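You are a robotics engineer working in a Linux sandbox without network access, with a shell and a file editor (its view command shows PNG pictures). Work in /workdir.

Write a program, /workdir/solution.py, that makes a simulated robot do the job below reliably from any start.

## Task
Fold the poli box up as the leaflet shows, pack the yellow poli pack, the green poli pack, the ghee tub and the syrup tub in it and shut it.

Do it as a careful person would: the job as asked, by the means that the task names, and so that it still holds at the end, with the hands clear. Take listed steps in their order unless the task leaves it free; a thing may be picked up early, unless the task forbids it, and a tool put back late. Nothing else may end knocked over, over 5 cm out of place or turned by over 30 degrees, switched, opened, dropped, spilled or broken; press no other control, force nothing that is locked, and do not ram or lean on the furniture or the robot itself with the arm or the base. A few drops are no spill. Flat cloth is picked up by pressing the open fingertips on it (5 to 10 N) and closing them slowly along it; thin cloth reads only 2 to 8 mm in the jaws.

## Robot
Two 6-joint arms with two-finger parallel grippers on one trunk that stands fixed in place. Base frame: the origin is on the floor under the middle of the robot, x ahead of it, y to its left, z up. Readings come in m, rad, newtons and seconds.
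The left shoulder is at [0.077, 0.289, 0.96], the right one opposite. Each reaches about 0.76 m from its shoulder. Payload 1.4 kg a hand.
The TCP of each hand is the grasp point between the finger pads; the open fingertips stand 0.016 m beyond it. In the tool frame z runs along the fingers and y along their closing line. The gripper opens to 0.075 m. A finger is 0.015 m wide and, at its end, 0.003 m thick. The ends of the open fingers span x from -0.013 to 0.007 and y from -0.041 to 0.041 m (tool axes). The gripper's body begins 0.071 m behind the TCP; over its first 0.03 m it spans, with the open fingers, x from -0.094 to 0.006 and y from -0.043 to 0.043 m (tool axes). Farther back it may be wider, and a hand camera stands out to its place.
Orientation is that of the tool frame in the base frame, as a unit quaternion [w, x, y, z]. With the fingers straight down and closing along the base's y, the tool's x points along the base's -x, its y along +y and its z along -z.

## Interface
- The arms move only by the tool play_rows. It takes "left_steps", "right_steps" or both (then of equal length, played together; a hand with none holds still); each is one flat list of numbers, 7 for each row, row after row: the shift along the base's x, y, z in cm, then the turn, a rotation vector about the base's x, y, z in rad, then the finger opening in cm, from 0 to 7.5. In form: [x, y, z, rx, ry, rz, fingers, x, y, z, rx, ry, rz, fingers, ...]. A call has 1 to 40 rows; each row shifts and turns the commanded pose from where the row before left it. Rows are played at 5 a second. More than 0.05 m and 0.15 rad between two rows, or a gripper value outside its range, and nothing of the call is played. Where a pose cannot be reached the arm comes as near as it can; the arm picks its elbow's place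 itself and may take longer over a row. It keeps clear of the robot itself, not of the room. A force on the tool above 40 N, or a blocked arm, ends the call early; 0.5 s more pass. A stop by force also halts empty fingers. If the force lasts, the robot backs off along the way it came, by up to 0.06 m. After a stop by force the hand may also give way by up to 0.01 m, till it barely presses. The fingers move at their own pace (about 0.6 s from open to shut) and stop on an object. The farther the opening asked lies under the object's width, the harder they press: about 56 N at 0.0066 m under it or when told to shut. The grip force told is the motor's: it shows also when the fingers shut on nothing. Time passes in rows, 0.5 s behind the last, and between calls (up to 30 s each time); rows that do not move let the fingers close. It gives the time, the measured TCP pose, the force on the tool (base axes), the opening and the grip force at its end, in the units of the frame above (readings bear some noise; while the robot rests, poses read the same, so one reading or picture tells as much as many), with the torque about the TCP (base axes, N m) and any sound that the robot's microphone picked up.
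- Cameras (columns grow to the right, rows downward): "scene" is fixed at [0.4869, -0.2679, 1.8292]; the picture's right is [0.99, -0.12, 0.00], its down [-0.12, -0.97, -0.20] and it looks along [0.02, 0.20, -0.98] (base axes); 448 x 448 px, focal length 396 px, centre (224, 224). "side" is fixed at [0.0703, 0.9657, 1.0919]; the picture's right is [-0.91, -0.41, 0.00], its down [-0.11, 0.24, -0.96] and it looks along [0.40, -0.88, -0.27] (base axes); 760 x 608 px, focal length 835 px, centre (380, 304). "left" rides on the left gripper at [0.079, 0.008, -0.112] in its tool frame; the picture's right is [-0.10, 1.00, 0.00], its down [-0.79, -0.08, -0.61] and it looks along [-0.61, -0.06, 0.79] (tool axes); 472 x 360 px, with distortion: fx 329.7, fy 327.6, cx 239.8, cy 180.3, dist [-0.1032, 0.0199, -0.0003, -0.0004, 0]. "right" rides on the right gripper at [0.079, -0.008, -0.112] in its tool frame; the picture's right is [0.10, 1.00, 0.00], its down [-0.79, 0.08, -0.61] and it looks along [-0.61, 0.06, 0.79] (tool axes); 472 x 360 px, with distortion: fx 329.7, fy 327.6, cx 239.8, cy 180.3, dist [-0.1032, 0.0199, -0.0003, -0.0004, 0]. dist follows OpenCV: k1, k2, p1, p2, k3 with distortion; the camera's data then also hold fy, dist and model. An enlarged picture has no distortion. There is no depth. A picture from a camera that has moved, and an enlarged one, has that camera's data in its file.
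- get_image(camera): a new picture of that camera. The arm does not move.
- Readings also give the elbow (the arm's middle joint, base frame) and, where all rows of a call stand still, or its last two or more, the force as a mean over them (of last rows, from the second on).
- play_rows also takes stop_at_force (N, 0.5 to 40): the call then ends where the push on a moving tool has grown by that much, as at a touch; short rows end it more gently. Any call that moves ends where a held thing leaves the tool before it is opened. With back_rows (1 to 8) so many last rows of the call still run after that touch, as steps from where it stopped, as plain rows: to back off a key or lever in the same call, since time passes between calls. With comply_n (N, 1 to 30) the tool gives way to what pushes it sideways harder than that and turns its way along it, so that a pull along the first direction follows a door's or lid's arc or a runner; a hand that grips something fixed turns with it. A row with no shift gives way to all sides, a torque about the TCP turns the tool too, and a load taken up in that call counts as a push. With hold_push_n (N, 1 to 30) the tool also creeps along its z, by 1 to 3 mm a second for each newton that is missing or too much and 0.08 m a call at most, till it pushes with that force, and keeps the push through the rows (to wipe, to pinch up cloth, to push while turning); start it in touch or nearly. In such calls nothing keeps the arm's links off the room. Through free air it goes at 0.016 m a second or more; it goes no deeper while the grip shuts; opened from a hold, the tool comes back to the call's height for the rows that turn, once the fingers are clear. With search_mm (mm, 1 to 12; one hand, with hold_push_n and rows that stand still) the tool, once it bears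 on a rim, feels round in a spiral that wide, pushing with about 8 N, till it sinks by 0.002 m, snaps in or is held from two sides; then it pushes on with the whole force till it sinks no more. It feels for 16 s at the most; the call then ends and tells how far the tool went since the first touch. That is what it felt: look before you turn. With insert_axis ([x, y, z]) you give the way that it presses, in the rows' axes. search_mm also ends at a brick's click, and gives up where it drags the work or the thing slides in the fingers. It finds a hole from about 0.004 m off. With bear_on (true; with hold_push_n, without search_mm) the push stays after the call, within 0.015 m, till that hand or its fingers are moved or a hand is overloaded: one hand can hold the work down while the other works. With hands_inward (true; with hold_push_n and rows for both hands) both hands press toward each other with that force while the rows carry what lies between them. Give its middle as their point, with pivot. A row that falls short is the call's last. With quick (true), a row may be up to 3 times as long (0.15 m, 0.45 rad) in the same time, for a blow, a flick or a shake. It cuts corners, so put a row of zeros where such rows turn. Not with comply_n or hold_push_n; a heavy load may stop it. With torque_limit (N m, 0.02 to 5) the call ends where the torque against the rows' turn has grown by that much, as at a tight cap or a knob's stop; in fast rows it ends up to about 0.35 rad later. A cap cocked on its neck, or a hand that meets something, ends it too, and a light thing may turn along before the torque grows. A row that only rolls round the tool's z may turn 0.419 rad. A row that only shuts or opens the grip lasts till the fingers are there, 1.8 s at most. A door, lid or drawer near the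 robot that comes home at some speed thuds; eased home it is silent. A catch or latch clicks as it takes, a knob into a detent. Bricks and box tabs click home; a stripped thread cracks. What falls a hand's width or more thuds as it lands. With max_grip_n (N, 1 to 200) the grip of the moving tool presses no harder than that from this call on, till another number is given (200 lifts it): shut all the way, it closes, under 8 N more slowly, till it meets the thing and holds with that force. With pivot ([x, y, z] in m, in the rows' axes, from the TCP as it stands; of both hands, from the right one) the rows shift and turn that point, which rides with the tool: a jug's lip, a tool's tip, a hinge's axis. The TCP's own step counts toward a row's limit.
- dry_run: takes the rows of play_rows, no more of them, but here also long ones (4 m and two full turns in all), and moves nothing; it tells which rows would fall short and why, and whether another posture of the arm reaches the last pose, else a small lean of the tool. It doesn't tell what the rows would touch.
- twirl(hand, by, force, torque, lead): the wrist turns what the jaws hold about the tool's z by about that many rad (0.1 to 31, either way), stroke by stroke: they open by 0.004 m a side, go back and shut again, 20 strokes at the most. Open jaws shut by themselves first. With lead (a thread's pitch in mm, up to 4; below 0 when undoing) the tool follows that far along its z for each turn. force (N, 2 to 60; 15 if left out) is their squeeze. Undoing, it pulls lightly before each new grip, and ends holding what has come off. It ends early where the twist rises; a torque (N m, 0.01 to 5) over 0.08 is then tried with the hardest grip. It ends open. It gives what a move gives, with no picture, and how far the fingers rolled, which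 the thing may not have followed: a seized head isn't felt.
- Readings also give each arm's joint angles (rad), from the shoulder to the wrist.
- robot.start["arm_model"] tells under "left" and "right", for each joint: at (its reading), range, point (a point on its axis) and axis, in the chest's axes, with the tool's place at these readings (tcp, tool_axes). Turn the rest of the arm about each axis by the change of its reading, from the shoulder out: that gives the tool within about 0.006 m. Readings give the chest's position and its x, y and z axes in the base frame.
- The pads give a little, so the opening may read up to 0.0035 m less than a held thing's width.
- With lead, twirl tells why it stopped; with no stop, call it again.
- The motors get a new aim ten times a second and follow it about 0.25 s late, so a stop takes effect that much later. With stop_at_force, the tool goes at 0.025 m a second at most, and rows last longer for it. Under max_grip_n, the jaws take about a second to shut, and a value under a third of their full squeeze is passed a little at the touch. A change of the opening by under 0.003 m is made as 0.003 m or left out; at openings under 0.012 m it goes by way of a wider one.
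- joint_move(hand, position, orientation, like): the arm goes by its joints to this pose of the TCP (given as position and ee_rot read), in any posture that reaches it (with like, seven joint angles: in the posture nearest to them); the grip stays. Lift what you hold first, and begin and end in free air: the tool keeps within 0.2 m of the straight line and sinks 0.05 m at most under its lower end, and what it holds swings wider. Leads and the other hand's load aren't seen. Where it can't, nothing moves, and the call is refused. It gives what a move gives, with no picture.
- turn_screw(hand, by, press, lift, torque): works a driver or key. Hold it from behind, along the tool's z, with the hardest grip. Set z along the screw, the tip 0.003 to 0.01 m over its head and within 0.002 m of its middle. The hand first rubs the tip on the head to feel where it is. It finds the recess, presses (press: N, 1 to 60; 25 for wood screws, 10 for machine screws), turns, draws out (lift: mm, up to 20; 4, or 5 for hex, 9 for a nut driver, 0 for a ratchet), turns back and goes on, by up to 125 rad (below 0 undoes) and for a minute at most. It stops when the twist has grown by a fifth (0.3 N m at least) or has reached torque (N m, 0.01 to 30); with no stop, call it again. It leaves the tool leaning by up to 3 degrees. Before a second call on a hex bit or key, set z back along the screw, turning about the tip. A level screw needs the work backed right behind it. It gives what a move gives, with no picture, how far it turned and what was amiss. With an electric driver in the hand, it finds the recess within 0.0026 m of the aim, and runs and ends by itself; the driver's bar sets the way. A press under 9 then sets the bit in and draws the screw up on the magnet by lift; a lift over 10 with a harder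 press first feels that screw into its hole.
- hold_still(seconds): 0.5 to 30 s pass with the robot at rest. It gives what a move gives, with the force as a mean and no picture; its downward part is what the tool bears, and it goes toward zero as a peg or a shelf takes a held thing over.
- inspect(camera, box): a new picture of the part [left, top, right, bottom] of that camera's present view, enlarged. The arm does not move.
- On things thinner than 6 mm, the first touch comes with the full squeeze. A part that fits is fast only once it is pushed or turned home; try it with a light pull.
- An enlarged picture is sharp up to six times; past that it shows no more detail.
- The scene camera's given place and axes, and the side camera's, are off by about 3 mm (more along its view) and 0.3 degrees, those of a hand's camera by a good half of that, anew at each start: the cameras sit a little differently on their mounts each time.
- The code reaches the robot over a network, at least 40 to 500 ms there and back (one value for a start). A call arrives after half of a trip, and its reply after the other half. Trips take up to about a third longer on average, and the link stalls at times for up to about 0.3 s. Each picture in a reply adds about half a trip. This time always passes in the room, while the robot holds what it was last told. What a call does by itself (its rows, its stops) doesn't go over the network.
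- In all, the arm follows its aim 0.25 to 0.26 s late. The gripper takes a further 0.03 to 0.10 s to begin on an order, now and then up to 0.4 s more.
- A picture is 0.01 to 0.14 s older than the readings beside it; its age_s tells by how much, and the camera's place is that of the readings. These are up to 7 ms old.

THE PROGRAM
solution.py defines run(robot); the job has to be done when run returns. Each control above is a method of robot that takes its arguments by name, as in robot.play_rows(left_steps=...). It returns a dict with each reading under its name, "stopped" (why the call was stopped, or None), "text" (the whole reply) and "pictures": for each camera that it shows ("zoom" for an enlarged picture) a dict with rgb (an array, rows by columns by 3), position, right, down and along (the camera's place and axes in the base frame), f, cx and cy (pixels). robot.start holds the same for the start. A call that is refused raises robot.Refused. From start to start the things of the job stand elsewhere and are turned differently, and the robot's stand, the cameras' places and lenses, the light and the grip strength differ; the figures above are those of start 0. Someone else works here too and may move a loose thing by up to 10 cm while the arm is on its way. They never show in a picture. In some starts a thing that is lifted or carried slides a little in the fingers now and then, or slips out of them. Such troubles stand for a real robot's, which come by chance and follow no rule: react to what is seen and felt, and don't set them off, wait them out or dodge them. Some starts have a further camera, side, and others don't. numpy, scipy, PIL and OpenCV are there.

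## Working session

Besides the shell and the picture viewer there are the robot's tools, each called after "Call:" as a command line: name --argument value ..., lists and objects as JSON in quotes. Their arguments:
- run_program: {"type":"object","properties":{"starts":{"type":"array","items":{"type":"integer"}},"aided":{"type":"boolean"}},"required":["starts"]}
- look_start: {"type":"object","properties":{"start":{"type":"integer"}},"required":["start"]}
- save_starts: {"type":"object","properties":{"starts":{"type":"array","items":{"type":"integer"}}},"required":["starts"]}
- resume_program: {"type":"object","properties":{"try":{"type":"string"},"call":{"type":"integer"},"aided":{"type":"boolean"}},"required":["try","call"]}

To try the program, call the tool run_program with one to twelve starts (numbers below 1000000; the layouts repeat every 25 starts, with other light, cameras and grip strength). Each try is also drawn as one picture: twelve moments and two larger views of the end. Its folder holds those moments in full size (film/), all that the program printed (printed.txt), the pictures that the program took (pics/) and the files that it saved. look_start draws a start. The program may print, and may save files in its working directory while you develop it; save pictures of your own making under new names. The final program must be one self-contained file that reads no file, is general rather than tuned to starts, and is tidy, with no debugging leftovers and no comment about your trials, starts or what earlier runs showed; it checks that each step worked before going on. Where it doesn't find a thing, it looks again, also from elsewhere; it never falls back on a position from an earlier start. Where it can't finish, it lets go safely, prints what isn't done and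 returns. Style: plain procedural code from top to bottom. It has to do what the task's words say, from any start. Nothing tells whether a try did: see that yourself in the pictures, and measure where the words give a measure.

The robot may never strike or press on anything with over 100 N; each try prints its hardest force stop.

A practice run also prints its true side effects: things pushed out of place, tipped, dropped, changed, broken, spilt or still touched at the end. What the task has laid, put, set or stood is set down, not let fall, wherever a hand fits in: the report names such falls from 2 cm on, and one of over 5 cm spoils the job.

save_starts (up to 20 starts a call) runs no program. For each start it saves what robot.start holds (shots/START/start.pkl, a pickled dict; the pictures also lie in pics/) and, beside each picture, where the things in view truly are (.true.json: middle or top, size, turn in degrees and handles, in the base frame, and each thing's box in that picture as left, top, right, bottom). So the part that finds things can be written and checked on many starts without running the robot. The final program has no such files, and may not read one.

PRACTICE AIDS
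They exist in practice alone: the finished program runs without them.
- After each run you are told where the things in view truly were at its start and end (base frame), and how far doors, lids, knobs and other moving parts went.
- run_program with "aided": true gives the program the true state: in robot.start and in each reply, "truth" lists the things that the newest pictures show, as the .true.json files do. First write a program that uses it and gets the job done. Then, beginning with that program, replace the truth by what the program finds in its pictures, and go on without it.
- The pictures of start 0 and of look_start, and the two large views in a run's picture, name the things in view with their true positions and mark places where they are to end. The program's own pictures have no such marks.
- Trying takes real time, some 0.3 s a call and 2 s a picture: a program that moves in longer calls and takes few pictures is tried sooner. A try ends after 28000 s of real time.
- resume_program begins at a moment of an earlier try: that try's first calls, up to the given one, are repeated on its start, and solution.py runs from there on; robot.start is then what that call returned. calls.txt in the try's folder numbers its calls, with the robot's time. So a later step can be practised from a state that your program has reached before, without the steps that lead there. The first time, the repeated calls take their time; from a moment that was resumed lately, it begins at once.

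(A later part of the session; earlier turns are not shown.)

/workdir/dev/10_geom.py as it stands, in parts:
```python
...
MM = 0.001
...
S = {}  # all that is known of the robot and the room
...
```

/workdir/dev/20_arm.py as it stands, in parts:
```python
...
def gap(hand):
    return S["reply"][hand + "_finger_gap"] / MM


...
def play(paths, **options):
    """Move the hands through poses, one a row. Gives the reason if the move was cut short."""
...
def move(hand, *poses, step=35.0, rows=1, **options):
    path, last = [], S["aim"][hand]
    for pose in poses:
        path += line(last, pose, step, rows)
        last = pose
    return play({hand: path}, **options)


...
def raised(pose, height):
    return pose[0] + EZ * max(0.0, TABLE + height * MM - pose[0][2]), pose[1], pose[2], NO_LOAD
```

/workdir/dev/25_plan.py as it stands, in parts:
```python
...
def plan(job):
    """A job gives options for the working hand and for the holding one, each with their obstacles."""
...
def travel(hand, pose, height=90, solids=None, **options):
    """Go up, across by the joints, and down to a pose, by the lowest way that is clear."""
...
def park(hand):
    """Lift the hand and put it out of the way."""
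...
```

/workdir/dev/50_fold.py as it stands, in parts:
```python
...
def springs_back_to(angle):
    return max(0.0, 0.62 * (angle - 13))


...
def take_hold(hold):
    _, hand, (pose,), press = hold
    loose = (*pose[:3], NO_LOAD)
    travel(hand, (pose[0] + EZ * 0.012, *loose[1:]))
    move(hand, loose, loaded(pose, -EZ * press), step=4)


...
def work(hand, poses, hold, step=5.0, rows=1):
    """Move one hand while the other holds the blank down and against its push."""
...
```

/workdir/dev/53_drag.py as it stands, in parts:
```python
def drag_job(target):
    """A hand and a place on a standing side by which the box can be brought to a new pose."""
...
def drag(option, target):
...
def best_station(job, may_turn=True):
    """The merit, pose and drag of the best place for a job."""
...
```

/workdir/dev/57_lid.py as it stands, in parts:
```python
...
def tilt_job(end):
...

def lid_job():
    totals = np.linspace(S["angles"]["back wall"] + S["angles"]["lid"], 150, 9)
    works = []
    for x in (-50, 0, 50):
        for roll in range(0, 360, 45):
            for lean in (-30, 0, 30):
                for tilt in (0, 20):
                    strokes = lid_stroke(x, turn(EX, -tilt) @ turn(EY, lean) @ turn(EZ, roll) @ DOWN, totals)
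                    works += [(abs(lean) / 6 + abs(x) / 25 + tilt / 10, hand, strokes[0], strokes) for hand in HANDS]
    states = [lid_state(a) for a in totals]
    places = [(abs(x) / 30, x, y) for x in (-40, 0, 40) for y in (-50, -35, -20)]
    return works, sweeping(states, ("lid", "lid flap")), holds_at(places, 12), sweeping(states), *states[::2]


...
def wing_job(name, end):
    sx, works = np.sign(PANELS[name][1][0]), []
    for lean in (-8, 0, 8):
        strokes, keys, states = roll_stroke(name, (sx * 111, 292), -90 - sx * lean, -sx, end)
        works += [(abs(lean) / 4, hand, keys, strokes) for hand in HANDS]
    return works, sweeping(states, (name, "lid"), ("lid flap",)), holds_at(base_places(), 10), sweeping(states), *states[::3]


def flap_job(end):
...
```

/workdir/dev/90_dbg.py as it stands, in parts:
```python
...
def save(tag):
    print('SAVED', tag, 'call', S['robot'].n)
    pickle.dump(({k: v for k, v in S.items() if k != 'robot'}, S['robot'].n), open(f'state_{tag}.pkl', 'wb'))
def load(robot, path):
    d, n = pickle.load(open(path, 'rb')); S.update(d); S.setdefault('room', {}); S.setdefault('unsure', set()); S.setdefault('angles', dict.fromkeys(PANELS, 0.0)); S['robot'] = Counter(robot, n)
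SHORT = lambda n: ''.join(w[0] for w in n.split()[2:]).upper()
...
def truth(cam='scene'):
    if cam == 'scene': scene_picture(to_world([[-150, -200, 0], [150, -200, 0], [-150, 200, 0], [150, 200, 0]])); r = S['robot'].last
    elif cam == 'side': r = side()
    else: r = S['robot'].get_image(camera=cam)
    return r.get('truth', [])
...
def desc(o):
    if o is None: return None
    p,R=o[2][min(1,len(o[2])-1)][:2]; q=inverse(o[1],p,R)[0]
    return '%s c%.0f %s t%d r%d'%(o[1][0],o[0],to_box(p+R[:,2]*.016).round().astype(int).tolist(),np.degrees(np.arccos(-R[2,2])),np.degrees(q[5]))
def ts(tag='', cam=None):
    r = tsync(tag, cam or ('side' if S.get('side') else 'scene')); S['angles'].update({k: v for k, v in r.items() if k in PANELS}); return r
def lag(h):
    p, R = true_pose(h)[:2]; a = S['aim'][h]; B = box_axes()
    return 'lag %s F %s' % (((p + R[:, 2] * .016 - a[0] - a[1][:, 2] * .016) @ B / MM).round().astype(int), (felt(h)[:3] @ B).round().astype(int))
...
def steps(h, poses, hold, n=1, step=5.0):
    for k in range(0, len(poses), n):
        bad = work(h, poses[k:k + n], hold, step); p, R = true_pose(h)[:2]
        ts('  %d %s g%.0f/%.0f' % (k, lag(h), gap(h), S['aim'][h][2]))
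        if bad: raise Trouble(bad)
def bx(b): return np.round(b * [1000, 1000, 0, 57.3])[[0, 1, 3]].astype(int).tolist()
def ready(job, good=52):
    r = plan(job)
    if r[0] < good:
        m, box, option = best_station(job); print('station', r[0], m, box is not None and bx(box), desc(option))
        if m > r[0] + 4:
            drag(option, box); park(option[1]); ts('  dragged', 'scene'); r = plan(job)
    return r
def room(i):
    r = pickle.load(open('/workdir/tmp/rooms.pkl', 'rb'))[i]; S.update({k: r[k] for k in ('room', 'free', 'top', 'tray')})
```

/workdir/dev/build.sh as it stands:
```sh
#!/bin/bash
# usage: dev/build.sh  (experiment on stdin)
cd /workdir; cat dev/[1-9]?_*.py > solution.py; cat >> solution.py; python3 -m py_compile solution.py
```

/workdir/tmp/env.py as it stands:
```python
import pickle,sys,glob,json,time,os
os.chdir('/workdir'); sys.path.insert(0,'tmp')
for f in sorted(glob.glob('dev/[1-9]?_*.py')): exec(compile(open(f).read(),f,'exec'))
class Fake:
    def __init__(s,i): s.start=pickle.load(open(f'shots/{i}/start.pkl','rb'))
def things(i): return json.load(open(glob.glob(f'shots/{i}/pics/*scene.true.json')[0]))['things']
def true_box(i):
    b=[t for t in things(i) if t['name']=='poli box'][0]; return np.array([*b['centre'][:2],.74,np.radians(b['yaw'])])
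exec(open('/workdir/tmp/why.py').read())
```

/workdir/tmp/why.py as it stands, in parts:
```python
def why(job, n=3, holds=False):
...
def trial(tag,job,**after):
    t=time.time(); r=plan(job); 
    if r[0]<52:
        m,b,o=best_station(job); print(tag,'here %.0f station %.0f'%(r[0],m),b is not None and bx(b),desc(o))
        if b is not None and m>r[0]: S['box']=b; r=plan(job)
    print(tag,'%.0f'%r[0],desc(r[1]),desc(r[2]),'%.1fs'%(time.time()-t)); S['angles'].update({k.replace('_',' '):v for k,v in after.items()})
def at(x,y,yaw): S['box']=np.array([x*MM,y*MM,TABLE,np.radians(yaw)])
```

```bash
cd /workdir; python3 - <<'EOF'
s=open('dev/57_lid.py').read()
s=s.replace('''def lid_job():
    totals = np.linspace(S["angles"]["back wall"] + S["angles"]["lid"], 150, 9)''','''def lid_job(end):
    totals = np.linspace(S["angles"]["back wall"] + S["angles"]["lid"], end, 9)''')
s=s.replace("for y in (-50, -35, -20)]","for y in (-50, -30, -10)]")
open('dev/57_lid.py','w').write(s)
EOF
cat >> tmp/why.py <<'EOF'
def scan(tag,job,boxes):
    b0=S['box'].copy(); out=[]
    for b in boxes:
        at(*b); r=plan(job); out.append('%s:%s'%(b,'%.0f%s'%(r[0],r[1][1][0]) if r[1] else '-'))
    S['box']=b0; print(tag,' '.join(out).replace(', ',','))
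EOF
cat > tmp/t8.py <<'EOF'
exec(open('/workdir/tmp/env.py').read())
load(None,'/workdir/runs/058_start0/state_fw3.pkl')
B=[(485,50,47),(470,30,38),(440,60,30),(410,60,20),(380,60,10),(380,20,0),(420,130,45),(440,150,65)]
S['angles']['back wall']=30
for e in (110,): scan('lid30 %d'%e,lambda: lid_job(e),B)
S['angles'].update({'back wall':48,'lid':4})
for e in (130,150): scan('lid52 %d'%e,lambda: lid_job(e),B)
for l in (4,17,29):
    S['angles']['lid']=l
    for n in ('left lid wing','right lid wing'): scan(n+' %d'%l,lambda: wing_job(n,158),B)
EOF
python3 tmp/t8.py
```

```text
lid30 110 (485,50,47):49l (470,30,38):56l (440,60,30):61l (410,60,20):65l (380,60,10):63l (380,20,0):60l (420,130,45):- (440,150,65):-
lid52 130 (485,50,47):48l (470,30,38):46l (440,60,30):50l (410,60,20):50l (380,60,10):44l (380,20,0):- (420,130,45):- (440,150,65):-
lid52 150 (485,50,47):- (470,30,38):- (440,60,30):- (410,60,20):- (380,60,10):- (380,20,0):- (420,130,45):- (440,150,65):-
left lid wing 4 (485,50,47):- (470,30,38):- (440,60,30):- (410,60,20):- (380,60,10):- (380,20,0):- (420,130,45):- (440,150,65):-
right lid wing 4 (485,50,47):68l (470,30,38):70l (440,60,30):- (410,60,20):- (380,60,10):- (380,20,0):- (420,130,45):- (440,150,65):-
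left lid wing 17 (485,50,47):67l (470,30,38):67l (440,60,30):57l (410,60,20):- (380,60,10):- (380,20,0):- (420,130,45):- (440,150,65):-
right lid wing 17 (485,50,47):68l (470,30,38):70l (440,60,30):49l (410,60,20):- (380,60,10):- (380,20,0):- (420,130,45):66l (440,150,65):67l
left lid wing 29 (485,50,47):66l (470,30,38):70l (440,60,30):70l (410,60,20):56l (380,60,10):- (380,20,0):- (420,130,45):57l (440,150,65):60l
right lid wing 29 (485,50,47):68l (470,30,38):70l (440,60,30):60l (410,60,20):- (380,60,10):- (380,20,0):- (420,130,45):68l (440,150,65):67l
```

```bash
cd /workdir; cat >> dev/90_dbg.py <<'EOF'
def near(): 
    T=truth('side' if S.get('side') else 'scene'); return ' '.join(f"{SHORT(t['name'])}={t['now']:.0f}" for t in T if 'now' in t)
def goto(x,y,yaw):
    box=np.array([x*MM,y*MM,S['box'][2],np.radians(yaw)]); o=plan(lambda: drag_job(box))[1]; drag(o,box); park(o[1]); ts('  dragged','scene')
def do_roll(name,job,end):
    m, w, hold = ready(job); print(name, round(m), desc(w), desc(hold)); h = w[1]; come, fold, back, go = w[3]
    take_hold(hold); travel(h, come[0], 80); move(h, come[1], step=8); play({h: [come[2]] * 4}); ts('  g%.1f' % gap(h))
    move(h, *fold, step=10); ts('  ' + lag(h)); move(h, *back, step=10); play({h: [go[0]] * 3}); ts('  open'); move(h, go[1], step=12)
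    S['angles'][name]=springs_back_to(end); ts('  off')
    park(h); park(hold[1]); ts('rest')
EOF
cat > /tmp/e.py <<'EOF'
def run(robot):
    load(robot,'/workdir/runs/058_start0/state_fw3.pkl')
    goto(488,47,45)
    m,w,_=plan(lambda: tilt_job(70)); print(m,desc(w)); h=w[1]; come,fold,back,go=w[3]
    travel(h,come[0],80); move(h,come[1],step=8); play({h:[come[2]]*4}); ts('  g%.1f'%gap(h))
    move(h,*fold[:5],step=10); print(lag(h),near()); move(h,*fold[5:],step=10); print(lag(h),near())
    move(h,*back,step=10); play({h:[go[0]]*3}); ts('  open'); move(h,go[1],step=12); S['angles']['back wall']=32; park(h); ts('rest')
    save('tilt')
    m,w,hold=plan(lambda: lid_job(130)); print(m,desc(w),desc(hold)); h=w[1]; push,back=w[3]
    take_hold(hold); travel(h,push[0],80)
    steps(h,push[1:],hold,2,12); work(h,back,hold,15); ts('back'); S['angles'].update({'back wall':48,'lid':17}); move(h,raised(S['aim'][h],300)); ts('up'); park(h); park(hold[1]); ts('rest')
    save('lid')
EOF
dev/build.sh < /tmp/e.py
```

```text
(no output)
```

Call:
resume_program --try "058_start0" --call 342 --aided true

```text
start 0: the program ran to its end; ended at 1089 s after 42 calls; force stops 0; side effects: none; picture: runs/059_start0/film.png
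truly, at the start (base frame, m): poli box middle [0.373, 0.09, 0.741], turned 49.0 degrees; poli pack middle [0.678, -0.099, 0.757], turned -55.0 degrees; poli box inside top [0.372, 0.091, 0.743], turned 49.0 degrees; poli pack middle [0.612, -0.145, 0.757], turned -55.0 degrees; ghee tub middle [0.516, -0.156, 0.759], turned -55.0 degrees; syrup tub middle [0.568, -0.23, 0.759], turned -55.0 degrees; poli box back wall middle [0.282, 0.17, 0.741], turned to -0.0 degrees (shut 90.0, open 0.0); poli box left side middle [0.297, 0.003, 0.741], turned to 0.0 degrees (shut 90.0, open 0.0); poli box left back ear middle [0.207, 0.082, 0.741], turned to 0.0 degrees (shut 90.0, open 0.0); poli box right side middle [0.449, 0.178, 0.741], turned to 0.0 degrees (shut 90.0, open 0.0); poli box right back ear middle [0.358, 0.256, 0.741], turned to 0.0 degrees (shut 90.0, open 0.0); poli box front wall middle [0.464, 0.011, 0.741], turned to -0.0 degrees (shut 90.0, open 0.0); poli box left front ear middle [0.39, -0.077, 0.741], turned to -0.0 degrees (shut 90.0, open 0.0); poli box lid middle [0.195, 0.245, 0.741], turned to 0.0 degrees (shut 90.0, open 0.0); poli box wall top middle [0.485, -0.007, 0.741], turned to -0.0 degrees (shut 90.0, open 0.0); poli box left lid wing middle [0.123, 0.168, 0.741], turned to 0.0 degrees (shut 90.0, open 0.0)
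truly, at the end (base frame, m): poli box middle [0.481, 0.044, 0.741], turned 44.0 degrees; poli pack middle [0.678, -0.099, 0.757], turned -55.0 degrees; poli box inside top [0.48, 0.045, 0.743], turned 44.0 degrees; poli pack middle [0.612, -0.145, 0.757], turned -55.0 degrees; ghee tub middle [0.516, -0.156, 0.759], turned -55.0 degrees; syrup tub middle [0.568, -0.23, 0.759], turned -55.0 degrees; poli box lid flap middle [0.25, 0.285, 0.824], turned to 0.0 degrees (shut 90.0, open 0.0)
truly, parts that move: poli box back wall turns from 90 (shut) to 0 (open) degrees: -0 at the start, -0.3 to 67.3 on the way, 21 at the end; poli box left side turns from 90 (shut) to 0 (open) degrees: 0 at the start, 0 to 90.2 on the way, 88.7 at the end; poli box left back ear turns from 90 (shut) to 0 (open) degrees: 0 at the start, 0 to 87.8 on the way, 83.9 at the end; poli box right side turns from 90 (shut) to 0 (open) degrees: 0 at the start, 0 to 90 on the way, 88.7 at the end; poli box right back ear turns from 90 (shut) to 0 (open) degrees: 0 at the start, 0 to 87.6 on the way, 84.4 at the end; poli box front wall turns from 90 (shut) to 0 (open) degrees: -0 at the start, -0 to 90.5 on the way, 89.5 at the end; poli box left front ear turns from 90 (shut) to 0 (open) degrees: -0 at the start, -0 to 89.6 on the way, 89.6 at the end; poli box lid turns from 90 (shut) to 0 (open) degrees: 0 at the start, -1.2 to 0 on the way, -1.2 at the end
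  pinch 2.0
  dragged #350  ('moved', [0.0, 1.0, 1.0], 'tilt', 0)
61.949691800628486 r c0 [-91, -10, 23] t34 r-109
  g2.0 #355  
lag [-2 -2  1] F [-2  0 -3] LS=90 LFE=90 IW=100 WT=79 LBE=85 FW=90 BW=33 RFE=90 RS=89 RBE=84
lag [-2 -1  3] F [ 0  0 -3] LS=89 IW=100 LBE=88 WT=79 FW=90 BW=67 RFE=90 RS=89 RBE=88 LLW=0
  open #362 LS=89 BW=21 
rest #366  
SAVED tilt call 366
39.79268355090021 l c4 [50, 288, 162] t19 r32 r c5 [-40, -50, 7] t35 r-5
  0 lag [ -1 -10   6] F [ 2  5 -2] g0/0 #371 BW=21 
  2 lag [ -2 -10   5] F [ 1  3 -1] g0/0 #373  
  4 lag [ -2 -10   4] F [2 1 0] g0/0 #375  
  6 lag [-2 -8  1] F [-2  6 -3] g0/0 #377  
back #379  
up #381 BW=21 
rest #384  ('moved', [-9.0, -7.0, -2.0], 'tilt', 0)
SAVED lid call 384
```

```bash
cd /workdir; cat > /tmp/e.py <<'EOF'
def run(robot):
    load(robot,'/workdir/runs/059_start0/state_tilt.pkl'); S['angles']['back wall']=0
    m,w,_=plan(lambda: tilt_job(70)); print(m,desc(w)); h=w[1]; come,fold,back,go=w[3]
    travel(h,come[0],80); move(h,come[1],step=8); play({h:[come[2]]*4}); ts('  g%.1f'%gap(h))
    move(h,*fold,step=10); S['robot'].hold_still(seconds=20); print(lag(h),near())
    move(h,*back,step=10); play({h:[go[0]]*3}); ts('  open'); move(h,go[1],step=12); ts('off'); park(h); ts('rest')
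    save('tilt'); print(S['angles']['back wall'])
    m,w,hold=plan(lambda: lid_job(130)); print(m,desc(w),desc(hold)); h=w[1]; push,back=w[3]
    take_hold(hold); travel(h,push[0],80)
    steps(h,push[1:],hold,2,12); work(h,back,hold,15); ts('back'); move(h,raised(S['aim'][h],300)); ts('up'); print(near()); park(h); park(hold[1]); ts('rest')
    save('lid')
EOF
dev/build.sh < /tmp/e.py
```

```text
(no output)
```

Call:
resume_program --try "059_start0" --call 366 --aided true

```text
start 0: the program ran to its end; ended at 1151 s after 33 calls; force stops 0; side effects: none; picture: runs/060_start0/film.png
truly, at the start (base frame, m): poli box middle [0.373, 0.09, 0.741], turned 49.0 degrees; poli pack middle [0.678, -0.099, 0.757], turned -55.0 degrees; poli box inside top [0.372, 0.091, 0.743], turned 49.0 degrees; poli pack middle [0.612, -0.145, 0.757], turned -55.0 degrees; ghee tub middle [0.516, -0.156, 0.759], turned -55.0 degrees; syrup tub middle [0.568, -0.23, 0.759], turned -55.0 degrees; poli box back wall middle [0.282, 0.17, 0.741], turned to -0.0 degrees (shut 90.0, open 0.0); poli box left side middle [0.297, 0.003, 0.741], turned to 0.0 degrees (shut 90.0, open 0.0); poli box left back ear middle [0.207, 0.082, 0.741], turned to 0.0 degrees (shut 90.0, open 0.0); poli box right side middle [0.449, 0.178, 0.741], turned to 0.0 degrees (shut 90.0, open 0.0); poli box right back ear middle [0.358, 0.256, 0.741], turned to 0.0 degrees (shut 90.0, open 0.0); poli box front wall middle [0.464, 0.011, 0.741], turned to -0.0 degrees (shut 90.0, open 0.0); poli box left front ear middle [0.39, -0.077, 0.741], turned to -0.0 degrees (shut 90.0, open 0.0); poli box lid middle [0.195, 0.245, 0.741], turned to 0.0 degrees (shut 90.0, open 0.0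); poli box wall top middle [0.485, -0.007, 0.741], turned to -0.0 degrees (shut 90.0, open 0.0); poli box left lid wing middle [0.123, 0.168, 0.741], turned to 0.0 degrees (shut 90.0, open 0.0)
truly, at the end (base frame, m): poli box middle [0.482, 0.043, 0.741], turned 44.0 degrees; poli pack middle [0.678, -0.099, 0.757], turned -55.0 degrees; poli box inside top [0.481, 0.044, 0.743], turned 44.0 degrees; poli pack middle [0.612, -0.145, 0.757], turned -55.0 degrees; ghee tub middle [0.516, -0.156, 0.759], turned -55.0 degrees; syrup tub middle [0.568, -0.23, 0.759], turned -55.0 degrees; poli box lid flap middle [0.303, 0.232, 0.93], turned to 0.8 degrees (shut 90.0, open 0.0)
truly, parts that move: poli box back wall turns from 90 (shut) to 0 (open) degrees: -0 at the start, -0.3 to 69.2 on the way, 39.7 at the end; poli box left side turns from 90 (shut) to 0 (open) degrees: 0 at the start, 0 to 90.1 on the way, 88.7 at the end; poli box left back ear turns from 90 (shut) to 0 (open) degrees: 0 at the start, 0 to 90 on the way, 84.5 at the end; poli box right side turns from 90 (shut) to 0 (open) degrees: 0 at the start, 0 to 88.7 on the way, 88.7 at the end; poli box right back ear turns from 90 (shut) to 0 (open) degrees: 0 at the start, 0 to 87.8 on the way, 85.1 at the end; poli box front wall turns from 90 (shut) to 0 (open) degrees: -0 at the start, -0 to 89.5 on the way, 89.5 at the end; poli box left front ear turns from 90 (shut) to 0 (open) degrees: -0 at the start, -0 to 89.8 on the way, 89.6 at the end; poli box lid turns from 90 (shut) to 0 (open) degrees: 0 at the start, -1.1 to 38.2 on the way, 16 at the end
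60.77881727217599 r c0 [-92, -10, 23] t34 r-110
  g2.0 #370 BW=21 
lag [-1  1  1] F [-4 -3 -3] LS=89 LFE=90 LBE=88 IW=100 WT=79 FW=90 BW=69 RFE=90 RS=89 LLW=0
  open #376 BW=27 
off #378  
rest #380  
SAVED tilt call 380
27.0
39.835321085725795 l c4 [50, 302, 147] t19 r30 r c5 [-40, -50, 7] t35 r-5
  0 lag [-2  0  2] F [ 5  3 -2] g0/0 #385 L=4 LBE=86 ('moved', [1.0, -2.0, 0.0], 'tilt', 0)
  2 lag [-2 -6  3] F [3 1 0] g0/0 #387 L=8 LBE=88 
  4 lag [-2 -7  5] F [-1  5 -4] g0/0 #389 L=13 LBE=90 
  6 lag [ -1 -10   7] F [-1  5 -4] g0/0 #391 L=38 
back #393 LBE=85 L=16 
up #395 BW=40 
LFE=90 LS=89 IW=100 FW=90 WT=79 LF=1 LBE=84 RS=89 BW=40
rest #399  ('moved', [-9.0, -6.0, -2.0], 'tilt', 0)
SAVED lid call 399
```

```bash
cd /workdir
cat > tmp/t8.py <<'EOF'
exec(open('/workdir/tmp/env.py').read())
load(None,'/workdir/runs/060_start0/state_lid.pkl'); print(bx(S['box']),S['angles'])
trial('rw',lambda: wing_job('right lid wing',158),right_lid_wing=84)
why(lambda: wing_job('left lid wing',158))
trial('lw',lambda: wing_job('left lid wing',158),left_lid_wing=84)
why(lambda: flap_job(85))
trial('flap',lambda: flap_job(85),lid_flap=44)
EOF
python3 tmp/t8.py
```

```text
[480, 41, 44] {'base': 0.0, 'left side': 88.7, 'right side': 88.7, 'left front ear': 89.6, 'right front ear': 89.6, 'left back ear': 84.5, 'right back ear': 84.4, 'front wall': 89.5, 'wall top': 79.1, 'inner wall': 99.8, 'back wall': 39.7, 'lid': 16.0, 'left lid wing': 0.4, 'right lid wing': 0.1, 'lid flap': 0.8}
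rw 68 l c0 [111, 217, 154] t34 r34 r c2 [0, -20, 6] t21 r0 0.6s
 room [17.5] [('shelf', 54), ('tray', 20), ('leaflet', 103)]
   l c2 [-111, 216, 154] t35 r-88 [(-2, 'shelf', 1), (6, 'own', 8), (41, 's10', 3)] [48, -34, 154, 26, 83, -89]
   l c0 [-111, 216, 154] t34 r-81 [(-7, 'shelf', 1), (34, 's10', 6), (35, 'own', 8)] [57, -32, 154, 24, 96, -81]
   l c2 [-111, 216, 154] t35 r-73 [(-13, 'shelf', 1), (22, 's10', 7), (32, 's12', 7)] [65, -27, 153, 24, 108, -74]
lw here -inf station 64 [485, 80, 104] l c4 [-92, 20, 28] t18 r-4
lw 66 r c2 [-111, 216, 154] t35 r110 l c1 [50, 20, 5] t0 r-41 1.9s
 room [19.5] [('shelf', 20), ('tray', 38), ('leaflet', 60)]
   l c4 [-40, 246, 197] t36 r-12 [(23, 's11', 7), (26, 'shelf', 1), (52, 's12', 7)] [46, 33, 85, 66, 52, -27]
   l c7 [-40, 246, 197] t43 r-21 [(20, 's13', 6), (21, 's12', 7), (22, 'shelf', 7)] [47, 14, 109, 40, 56, -17]
   r c7 [-40, 246, 197] t43 r-51 [(19, 's11', 7), (23, 'shelf', 1), (43, 'joint', 7)] [41, 32, 88, 76, 47, -59]
flap 62 r c5 [0, 246, 197] t43 r-47 l c2 [0, 20, 6] t21 r-5 0.9s
```

```bash
cd /workdir; cat > /tmp/e.py <<'EOF'
def run(robot):
    load(robot,'/workdir/runs/060_start0/state_lid.pkl')
    for n in ('right lid wing','left lid wing'):
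        do_roll(n,lambda: wing_job(n,158),158); save(n.split()[0])
    do_roll('lid flap',lambda: flap_job(85),85); save('flap'); print(S['angles'])
EOF
dev/build.sh < /tmp/e.py
```

```text
(no output)
```

Call:
resume_program --try "060_start0" --call 399 --aided true

```text
start 0: the program crashed; ended at 1230 s after 24 calls; force stops 0; side effects: none; picture: runs/061_start0/film.png
truly, at the start (base frame, m): poli box middle [0.373, 0.09, 0.741], turned 49.0 degrees; poli pack middle [0.678, -0.099, 0.757], turned -55.0 degrees; poli box inside top [0.372, 0.091, 0.743], turned 49.0 degrees; poli pack middle [0.612, -0.145, 0.757], turned -55.0 degrees; ghee tub middle [0.516, -0.156, 0.759], turned -55.0 degrees; syrup tub middle [0.568, -0.23, 0.759], turned -55.0 degrees; poli box back wall middle [0.282, 0.17, 0.741], turned to -0.0 degrees (shut 90.0, open 0.0); poli box left side middle [0.297, 0.003, 0.741], turned to 0.0 degrees (shut 90.0, open 0.0); poli box left back ear middle [0.207, 0.082, 0.741], turned to 0.0 degrees (shut 90.0, open 0.0); poli box right side middle [0.449, 0.178, 0.741], turned to 0.0 degrees (shut 90.0, open 0.0); poli box right back ear middle [0.358, 0.256, 0.741], turned to 0.0 degrees (shut 90.0, open 0.0); poli box front wall middle [0.464, 0.011, 0.741], turned to -0.0 degrees (shut 90.0, open 0.0); poli box left front ear middle [0.39, -0.077, 0.741], turned to -0.0 degrees (shut 90.0, open 0.0); poli box lid middle [0.195, 0.245, 0.741], turned to 0.0 degrees (shut 90.0, open 0.0); poli box wall top middle [0.485, -0.007, 0.741], turned to -0.0 degrees (shut 90.0, open 0.0); poli box left lid wing middle [0.123, 0.168, 0.741], turned to 0.0 degrees (shut 90.0, open 0.0)
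truly, at the end (base frame, m): poli box middle [0.486, 0.078, 0.741], turned 102.0 degrees; poli pack middle [0.678, -0.099, 0.757], turned -55.0 degrees; poli box inside top [0.484, 0.078, 0.743], turned 102.0 degrees; poli pack middle [0.612, -0.145, 0.757], turned -55.0 degrees; ghee tub middle [0.516, -0.156, 0.759], turned -55.0 degrees; syrup tub middle [0.568, -0.23, 0.759], turned -55.0 degrees
truly, parts that move: poli box back wall turns from 90 (shut) to 0 (open) degrees: -0 at the start, -0 to 69.2 on the way, 38.3 at the end; poli box left side turns from 90 (shut) to 0 (open) degrees: 0 at the start, 0 to 89.6 on the way, 89.4 at the end; poli box left back ear turns from 90 (shut) to 0 (open) degrees: 0 at the start, 0 to 90 on the way, 85.2 at the end; poli box right side turns from 90 (shut) to 0 (open) degrees: 0 at the start, 0 to 88.7 on the way, 88.7 at the end; poli box right back ear turns from 90 (shut) to 0 (open) degrees: 0 at the start, 0 to 87.8 on the way, 84.9 at the end; poli box front wall turns from 90 (shut) to 0 (open) degrees: -0 at the start, -0 to 89.5 on the way, 89.5 at the end; poli box left front ear turns from 90 (shut) to 0 (open) degrees: -0 at the start, -0 to 89.8 on the way, 89.6 at the end; poli box lid turns from 90 (shut) to 0 (open) degrees: 0 at the start, -1.1 to 38.2 on the way, 12.8 at the end
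right lid wing 68 l c0 [111, 217, 154] t34 r34 r c2 [0, -20, 6] t21 r0
  g2.0 #405 BW=42 
  lag [ 2  4 -1] F [-4  8 -3] #407 RLW=145 LF=-17 L=14 ('moved', [0.0, 0.0, 0.0], 'tilt', 1)
  open #410 RLW=79 LF=-6 L=13 
  off #412 RLW=79 BW=40 
rest #415  ('moved', [-3.0, -2.0, -1.0], 'tilt', 0)
SAVED right call 415
station -inf 47.881502143177336 [485, 80, 103] l c4 [-92, 20, 28] t18 r-4
  pinch 2.0
  dragged #423  ('moved', [-1.0, -4.0, -1.0], 'tilt', 0)
Traceback (most recent call last):
  File "solution.py", line 1486, in run
    do_roll(n,lambda: wing_job(n,158),158); save(n.split()[0])
    ~~~~~~~^^^^^^^^^^^^^^^^^^^^^^^^^^^^^^^
  File "solution.py", line 1478, in do_roll
    m, w, hold = ready(job); print(name, round(m), desc(w), desc(hold)); h = w[1]; come, fold, back, go = w[3]
                                         ~~~~~^^^
OverflowError: cannot convert float infinity to integer
```

```bash
cd /workdir; python3 - <<'EOF'
s=open('dev/90_dbg.py').read()
a=s.index('def ready'); b=s.index('def room')
s=s[:a]+'''def ready(job, good=52):
    r = plan(job)
    for k in range(2):
        if r[0] < good - 25 * k:
            m, box, option = best_station(job); print('station %.0f %.0f' % (r[0], m), box is not None and bx(box), desc(option))
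            if m > r[0] + 4:
                drag(option, box); park(option[1]); ts('  dragged', 'scene'); r = plan(job)
    return r
'''+s[b:]
s=s.replace("move(h, *fold, step=10); ts('  ' + lag(h)); move(h, *back, step=10); play({h: [go[0]] * 3}); ts('  open')","move(h, *fold, step=10); S['robot'].hold_still(seconds=dwell); ts('  g%.1f ' % gap(h) + lag(h)); move(h, *back, step=10); play({h: [go[0]] * 3}); ts('  open')").replace("def do_roll(name,job,end):","def do_roll(name,job,end,dwell=0.5):")
open('dev/90_dbg.py','w').write(s)
s=open('dev/57_lid.py').read()
s=s.replace("(sx * 111, 292)","(sx * 114, 286)")
open('dev/57_lid.py','w').write(s)
EOF
cat > /tmp/e.py <<'EOF'
def run(robot):
    load(robot,'/workdir/runs/061_start0/state_right.pkl')
    for n in ('left lid wing',):
        do_roll(n,lambda: wing_job(n,162),162,10); save(n.split()[0])
    do_roll('lid flap',lambda: flap_job(85),85); save('flap'); print(S['angles'])
EOF
dev/build.sh < /tmp/e.py
```

```text
(no output)
```

Call:
resume_program --try "061_start0" --call 415 --aided true

```text
start 0: the program ran to its end; ended at 1343 s after 43 calls; force stops 0; side effects: none; picture: runs/062_start0/film.png
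truly, at the start (base frame, m): poli box middle [0.373, 0.09, 0.741], turned 49.0 degrees; poli pack middle [0.678, -0.099, 0.757], turned -55.0 degrees; poli box inside top [0.372, 0.091, 0.743], turned 49.0 degrees; poli pack middle [0.612, -0.145, 0.757], turned -55.0 degrees; ghee tub middle [0.516, -0.156, 0.759], turned -55.0 degrees; syrup tub middle [0.568, -0.23, 0.759], turned -55.0 degrees; poli box back wall middle [0.282, 0.17, 0.741], turned to -0.0 degrees (shut 90.0, open 0.0); poli box left side middle [0.297, 0.003, 0.741], turned to 0.0 degrees (shut 90.0, open 0.0); poli box left back ear middle [0.207, 0.082, 0.741], turned to 0.0 degrees (shut 90.0, open 0.0); poli box right side middle [0.449, 0.178, 0.741], turned to 0.0 degrees (shut 90.0, open 0.0); poli box right back ear middle [0.358, 0.256, 0.741], turned to 0.0 degrees (shut 90.0, open 0.0); poli box front wall middle [0.464, 0.011, 0.741], turned to -0.0 degrees (shut 90.0, open 0.0); poli box left front ear middle [0.39, -0.077, 0.741], turned to -0.0 degrees (shut 90.0, open 0.0); poli box lid middle [0.195, 0.245, 0.741], turned to 0.0 degrees (shut 90.0, open 0.0); poli box wall top middle [0.485, -0.007, 0.741], turned to -0.0 degrees (shut 90.0, open 0.0); poli box left lid wing middle [0.123, 0.168, 0.741], turned to 0.0 degrees (shut 90.0, open 0.0)
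truly, at the end (base frame, m): poli box middle [0.533, 0.105, 0.741], turned 102.0 degrees; poli pack middle [0.678, -0.099, 0.757], turned -55.0 degrees; poli box inside top [0.532, 0.105, 0.743], turned 102.0 degrees; poli pack middle [0.612, -0.145, 0.757], turned -55.0 degrees; ghee tub middle [0.516, -0.156, 0.759], turned -55.0 degrees; syrup tub middle [0.568, -0.23, 0.759], turned -55.0 degrees
truly, parts that move: poli box back wall turns from 90 (shut) to 0 (open) degrees: -0 at the start, -0 to 41.9 on the way, 37.4 at the end; poli box left side turns from 90 (shut) to 0 (open) degrees: 0 at the start, 0 to 88.7 on the way, 88.7 at the end; poli box left back ear turns from 90 (shut) to 0 (open) degrees: 0 at the start, 0 to 84.8 on the way, 84.4 at the end; poli box right side turns from 90 (shut) to 0 (open) degrees: 0 at the start, 0 to 89.8 on the way, 88.7 at the end; poli box right back ear turns from 90 (shut) to 0 (open) degrees: 0 at the start, 0 to 85.7 on the way, 85 at the end; poli box front wall turns from 90 (shut) to 0 (open) degrees: -0 at the start, -0 to 89.5 on the way, 89.5 at the end; poli box left front ear turns from 90 (shut) to 0 (open) degrees: -0 at the start, -0 to -0 on the way, -0 at the end; poli box lid turns from 90 (shut) to 0 (open) degrees: 0 at the start, 0 to 15 on the way, 14.9 at the end
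station -inf 61 [535, 110, 103] l c4 [92, -20, 28] t18 r-23
  pinch 2.0
  dragged #423  ('moved', [-3.0, -7.0, -1.0], 'tilt', 0)
left lid wing 60 r c2 [-114, 219, 145] t37 r112 l c1 [50, 20, 5] t0 r-41
  g2.0 #429 BW=39 
short: ['right hand out of reach, approached as far as the arm can: row 18 (row 18: the arm would meet the other arm; short by 0.003 m and 0.122 rad)']
  g2.0 lag [0 0 0] F [0 0 0] #432 LLW=112 BW=41 L=12 
short: ['right hand out of reach, approached as far as the arm can: row 1 (row 1: the arm would meet the other arm; short by 0.005 m and 0.122 rad)']
  open #435 LLW=76 
  off #437 LLW=66 
rest #441  
SAVED left call 441
lid flap 63 r c7 [-40, 256, 190] t50 r-54 l c1 [50, 20, 5] t0 r-41
  g2.0 #447  
  g2.0 lag [ 2 -2  2] F [ 1 -3  0] #450 LF=83 BW=23 L=15 
  open #453 LF=45 BW=37 
  off #455  
rest #458  
SAVED flap call 458
{'base': 0.0, 'left side': 88.7, 'right side': 88.7, 'left front ear': 89.6, 'right front ear': 89.6, 'left back ear': 84.4, 'right back ear': 85.0, 'front wall': 89.5, 'wall top': 79.5, 'inner wall': 99.5, 'back wall': 37.4, 'lid': 15.0, 'left lid wing': 65.9, 'right lid wing': 78.8, 'lid flap': 44.8}
```

```bash
cd /workdir && ls && wc -l dev/*.py
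```

```text
__pycache__
dev
pics
runs
shots
solution.py
start0
tmp
  135 dev/10_geom.py
  199 dev/20_arm.py
  189 dev/25_plan.py
  136 dev/30_see.py
  127 dev/40_cal.py
  143 dev/42_room.py
   67 dev/50_fold.py
   65 dev/52_pry.py
   86 dev/53_drag.py
   95 dev/55_fold2.py
  109 dev/57_lid.py
  132 dev/90_dbg.py
   41 dev/base0.py
   20 dev/kin.py
    2 dev/outline.py
 1546 total
```

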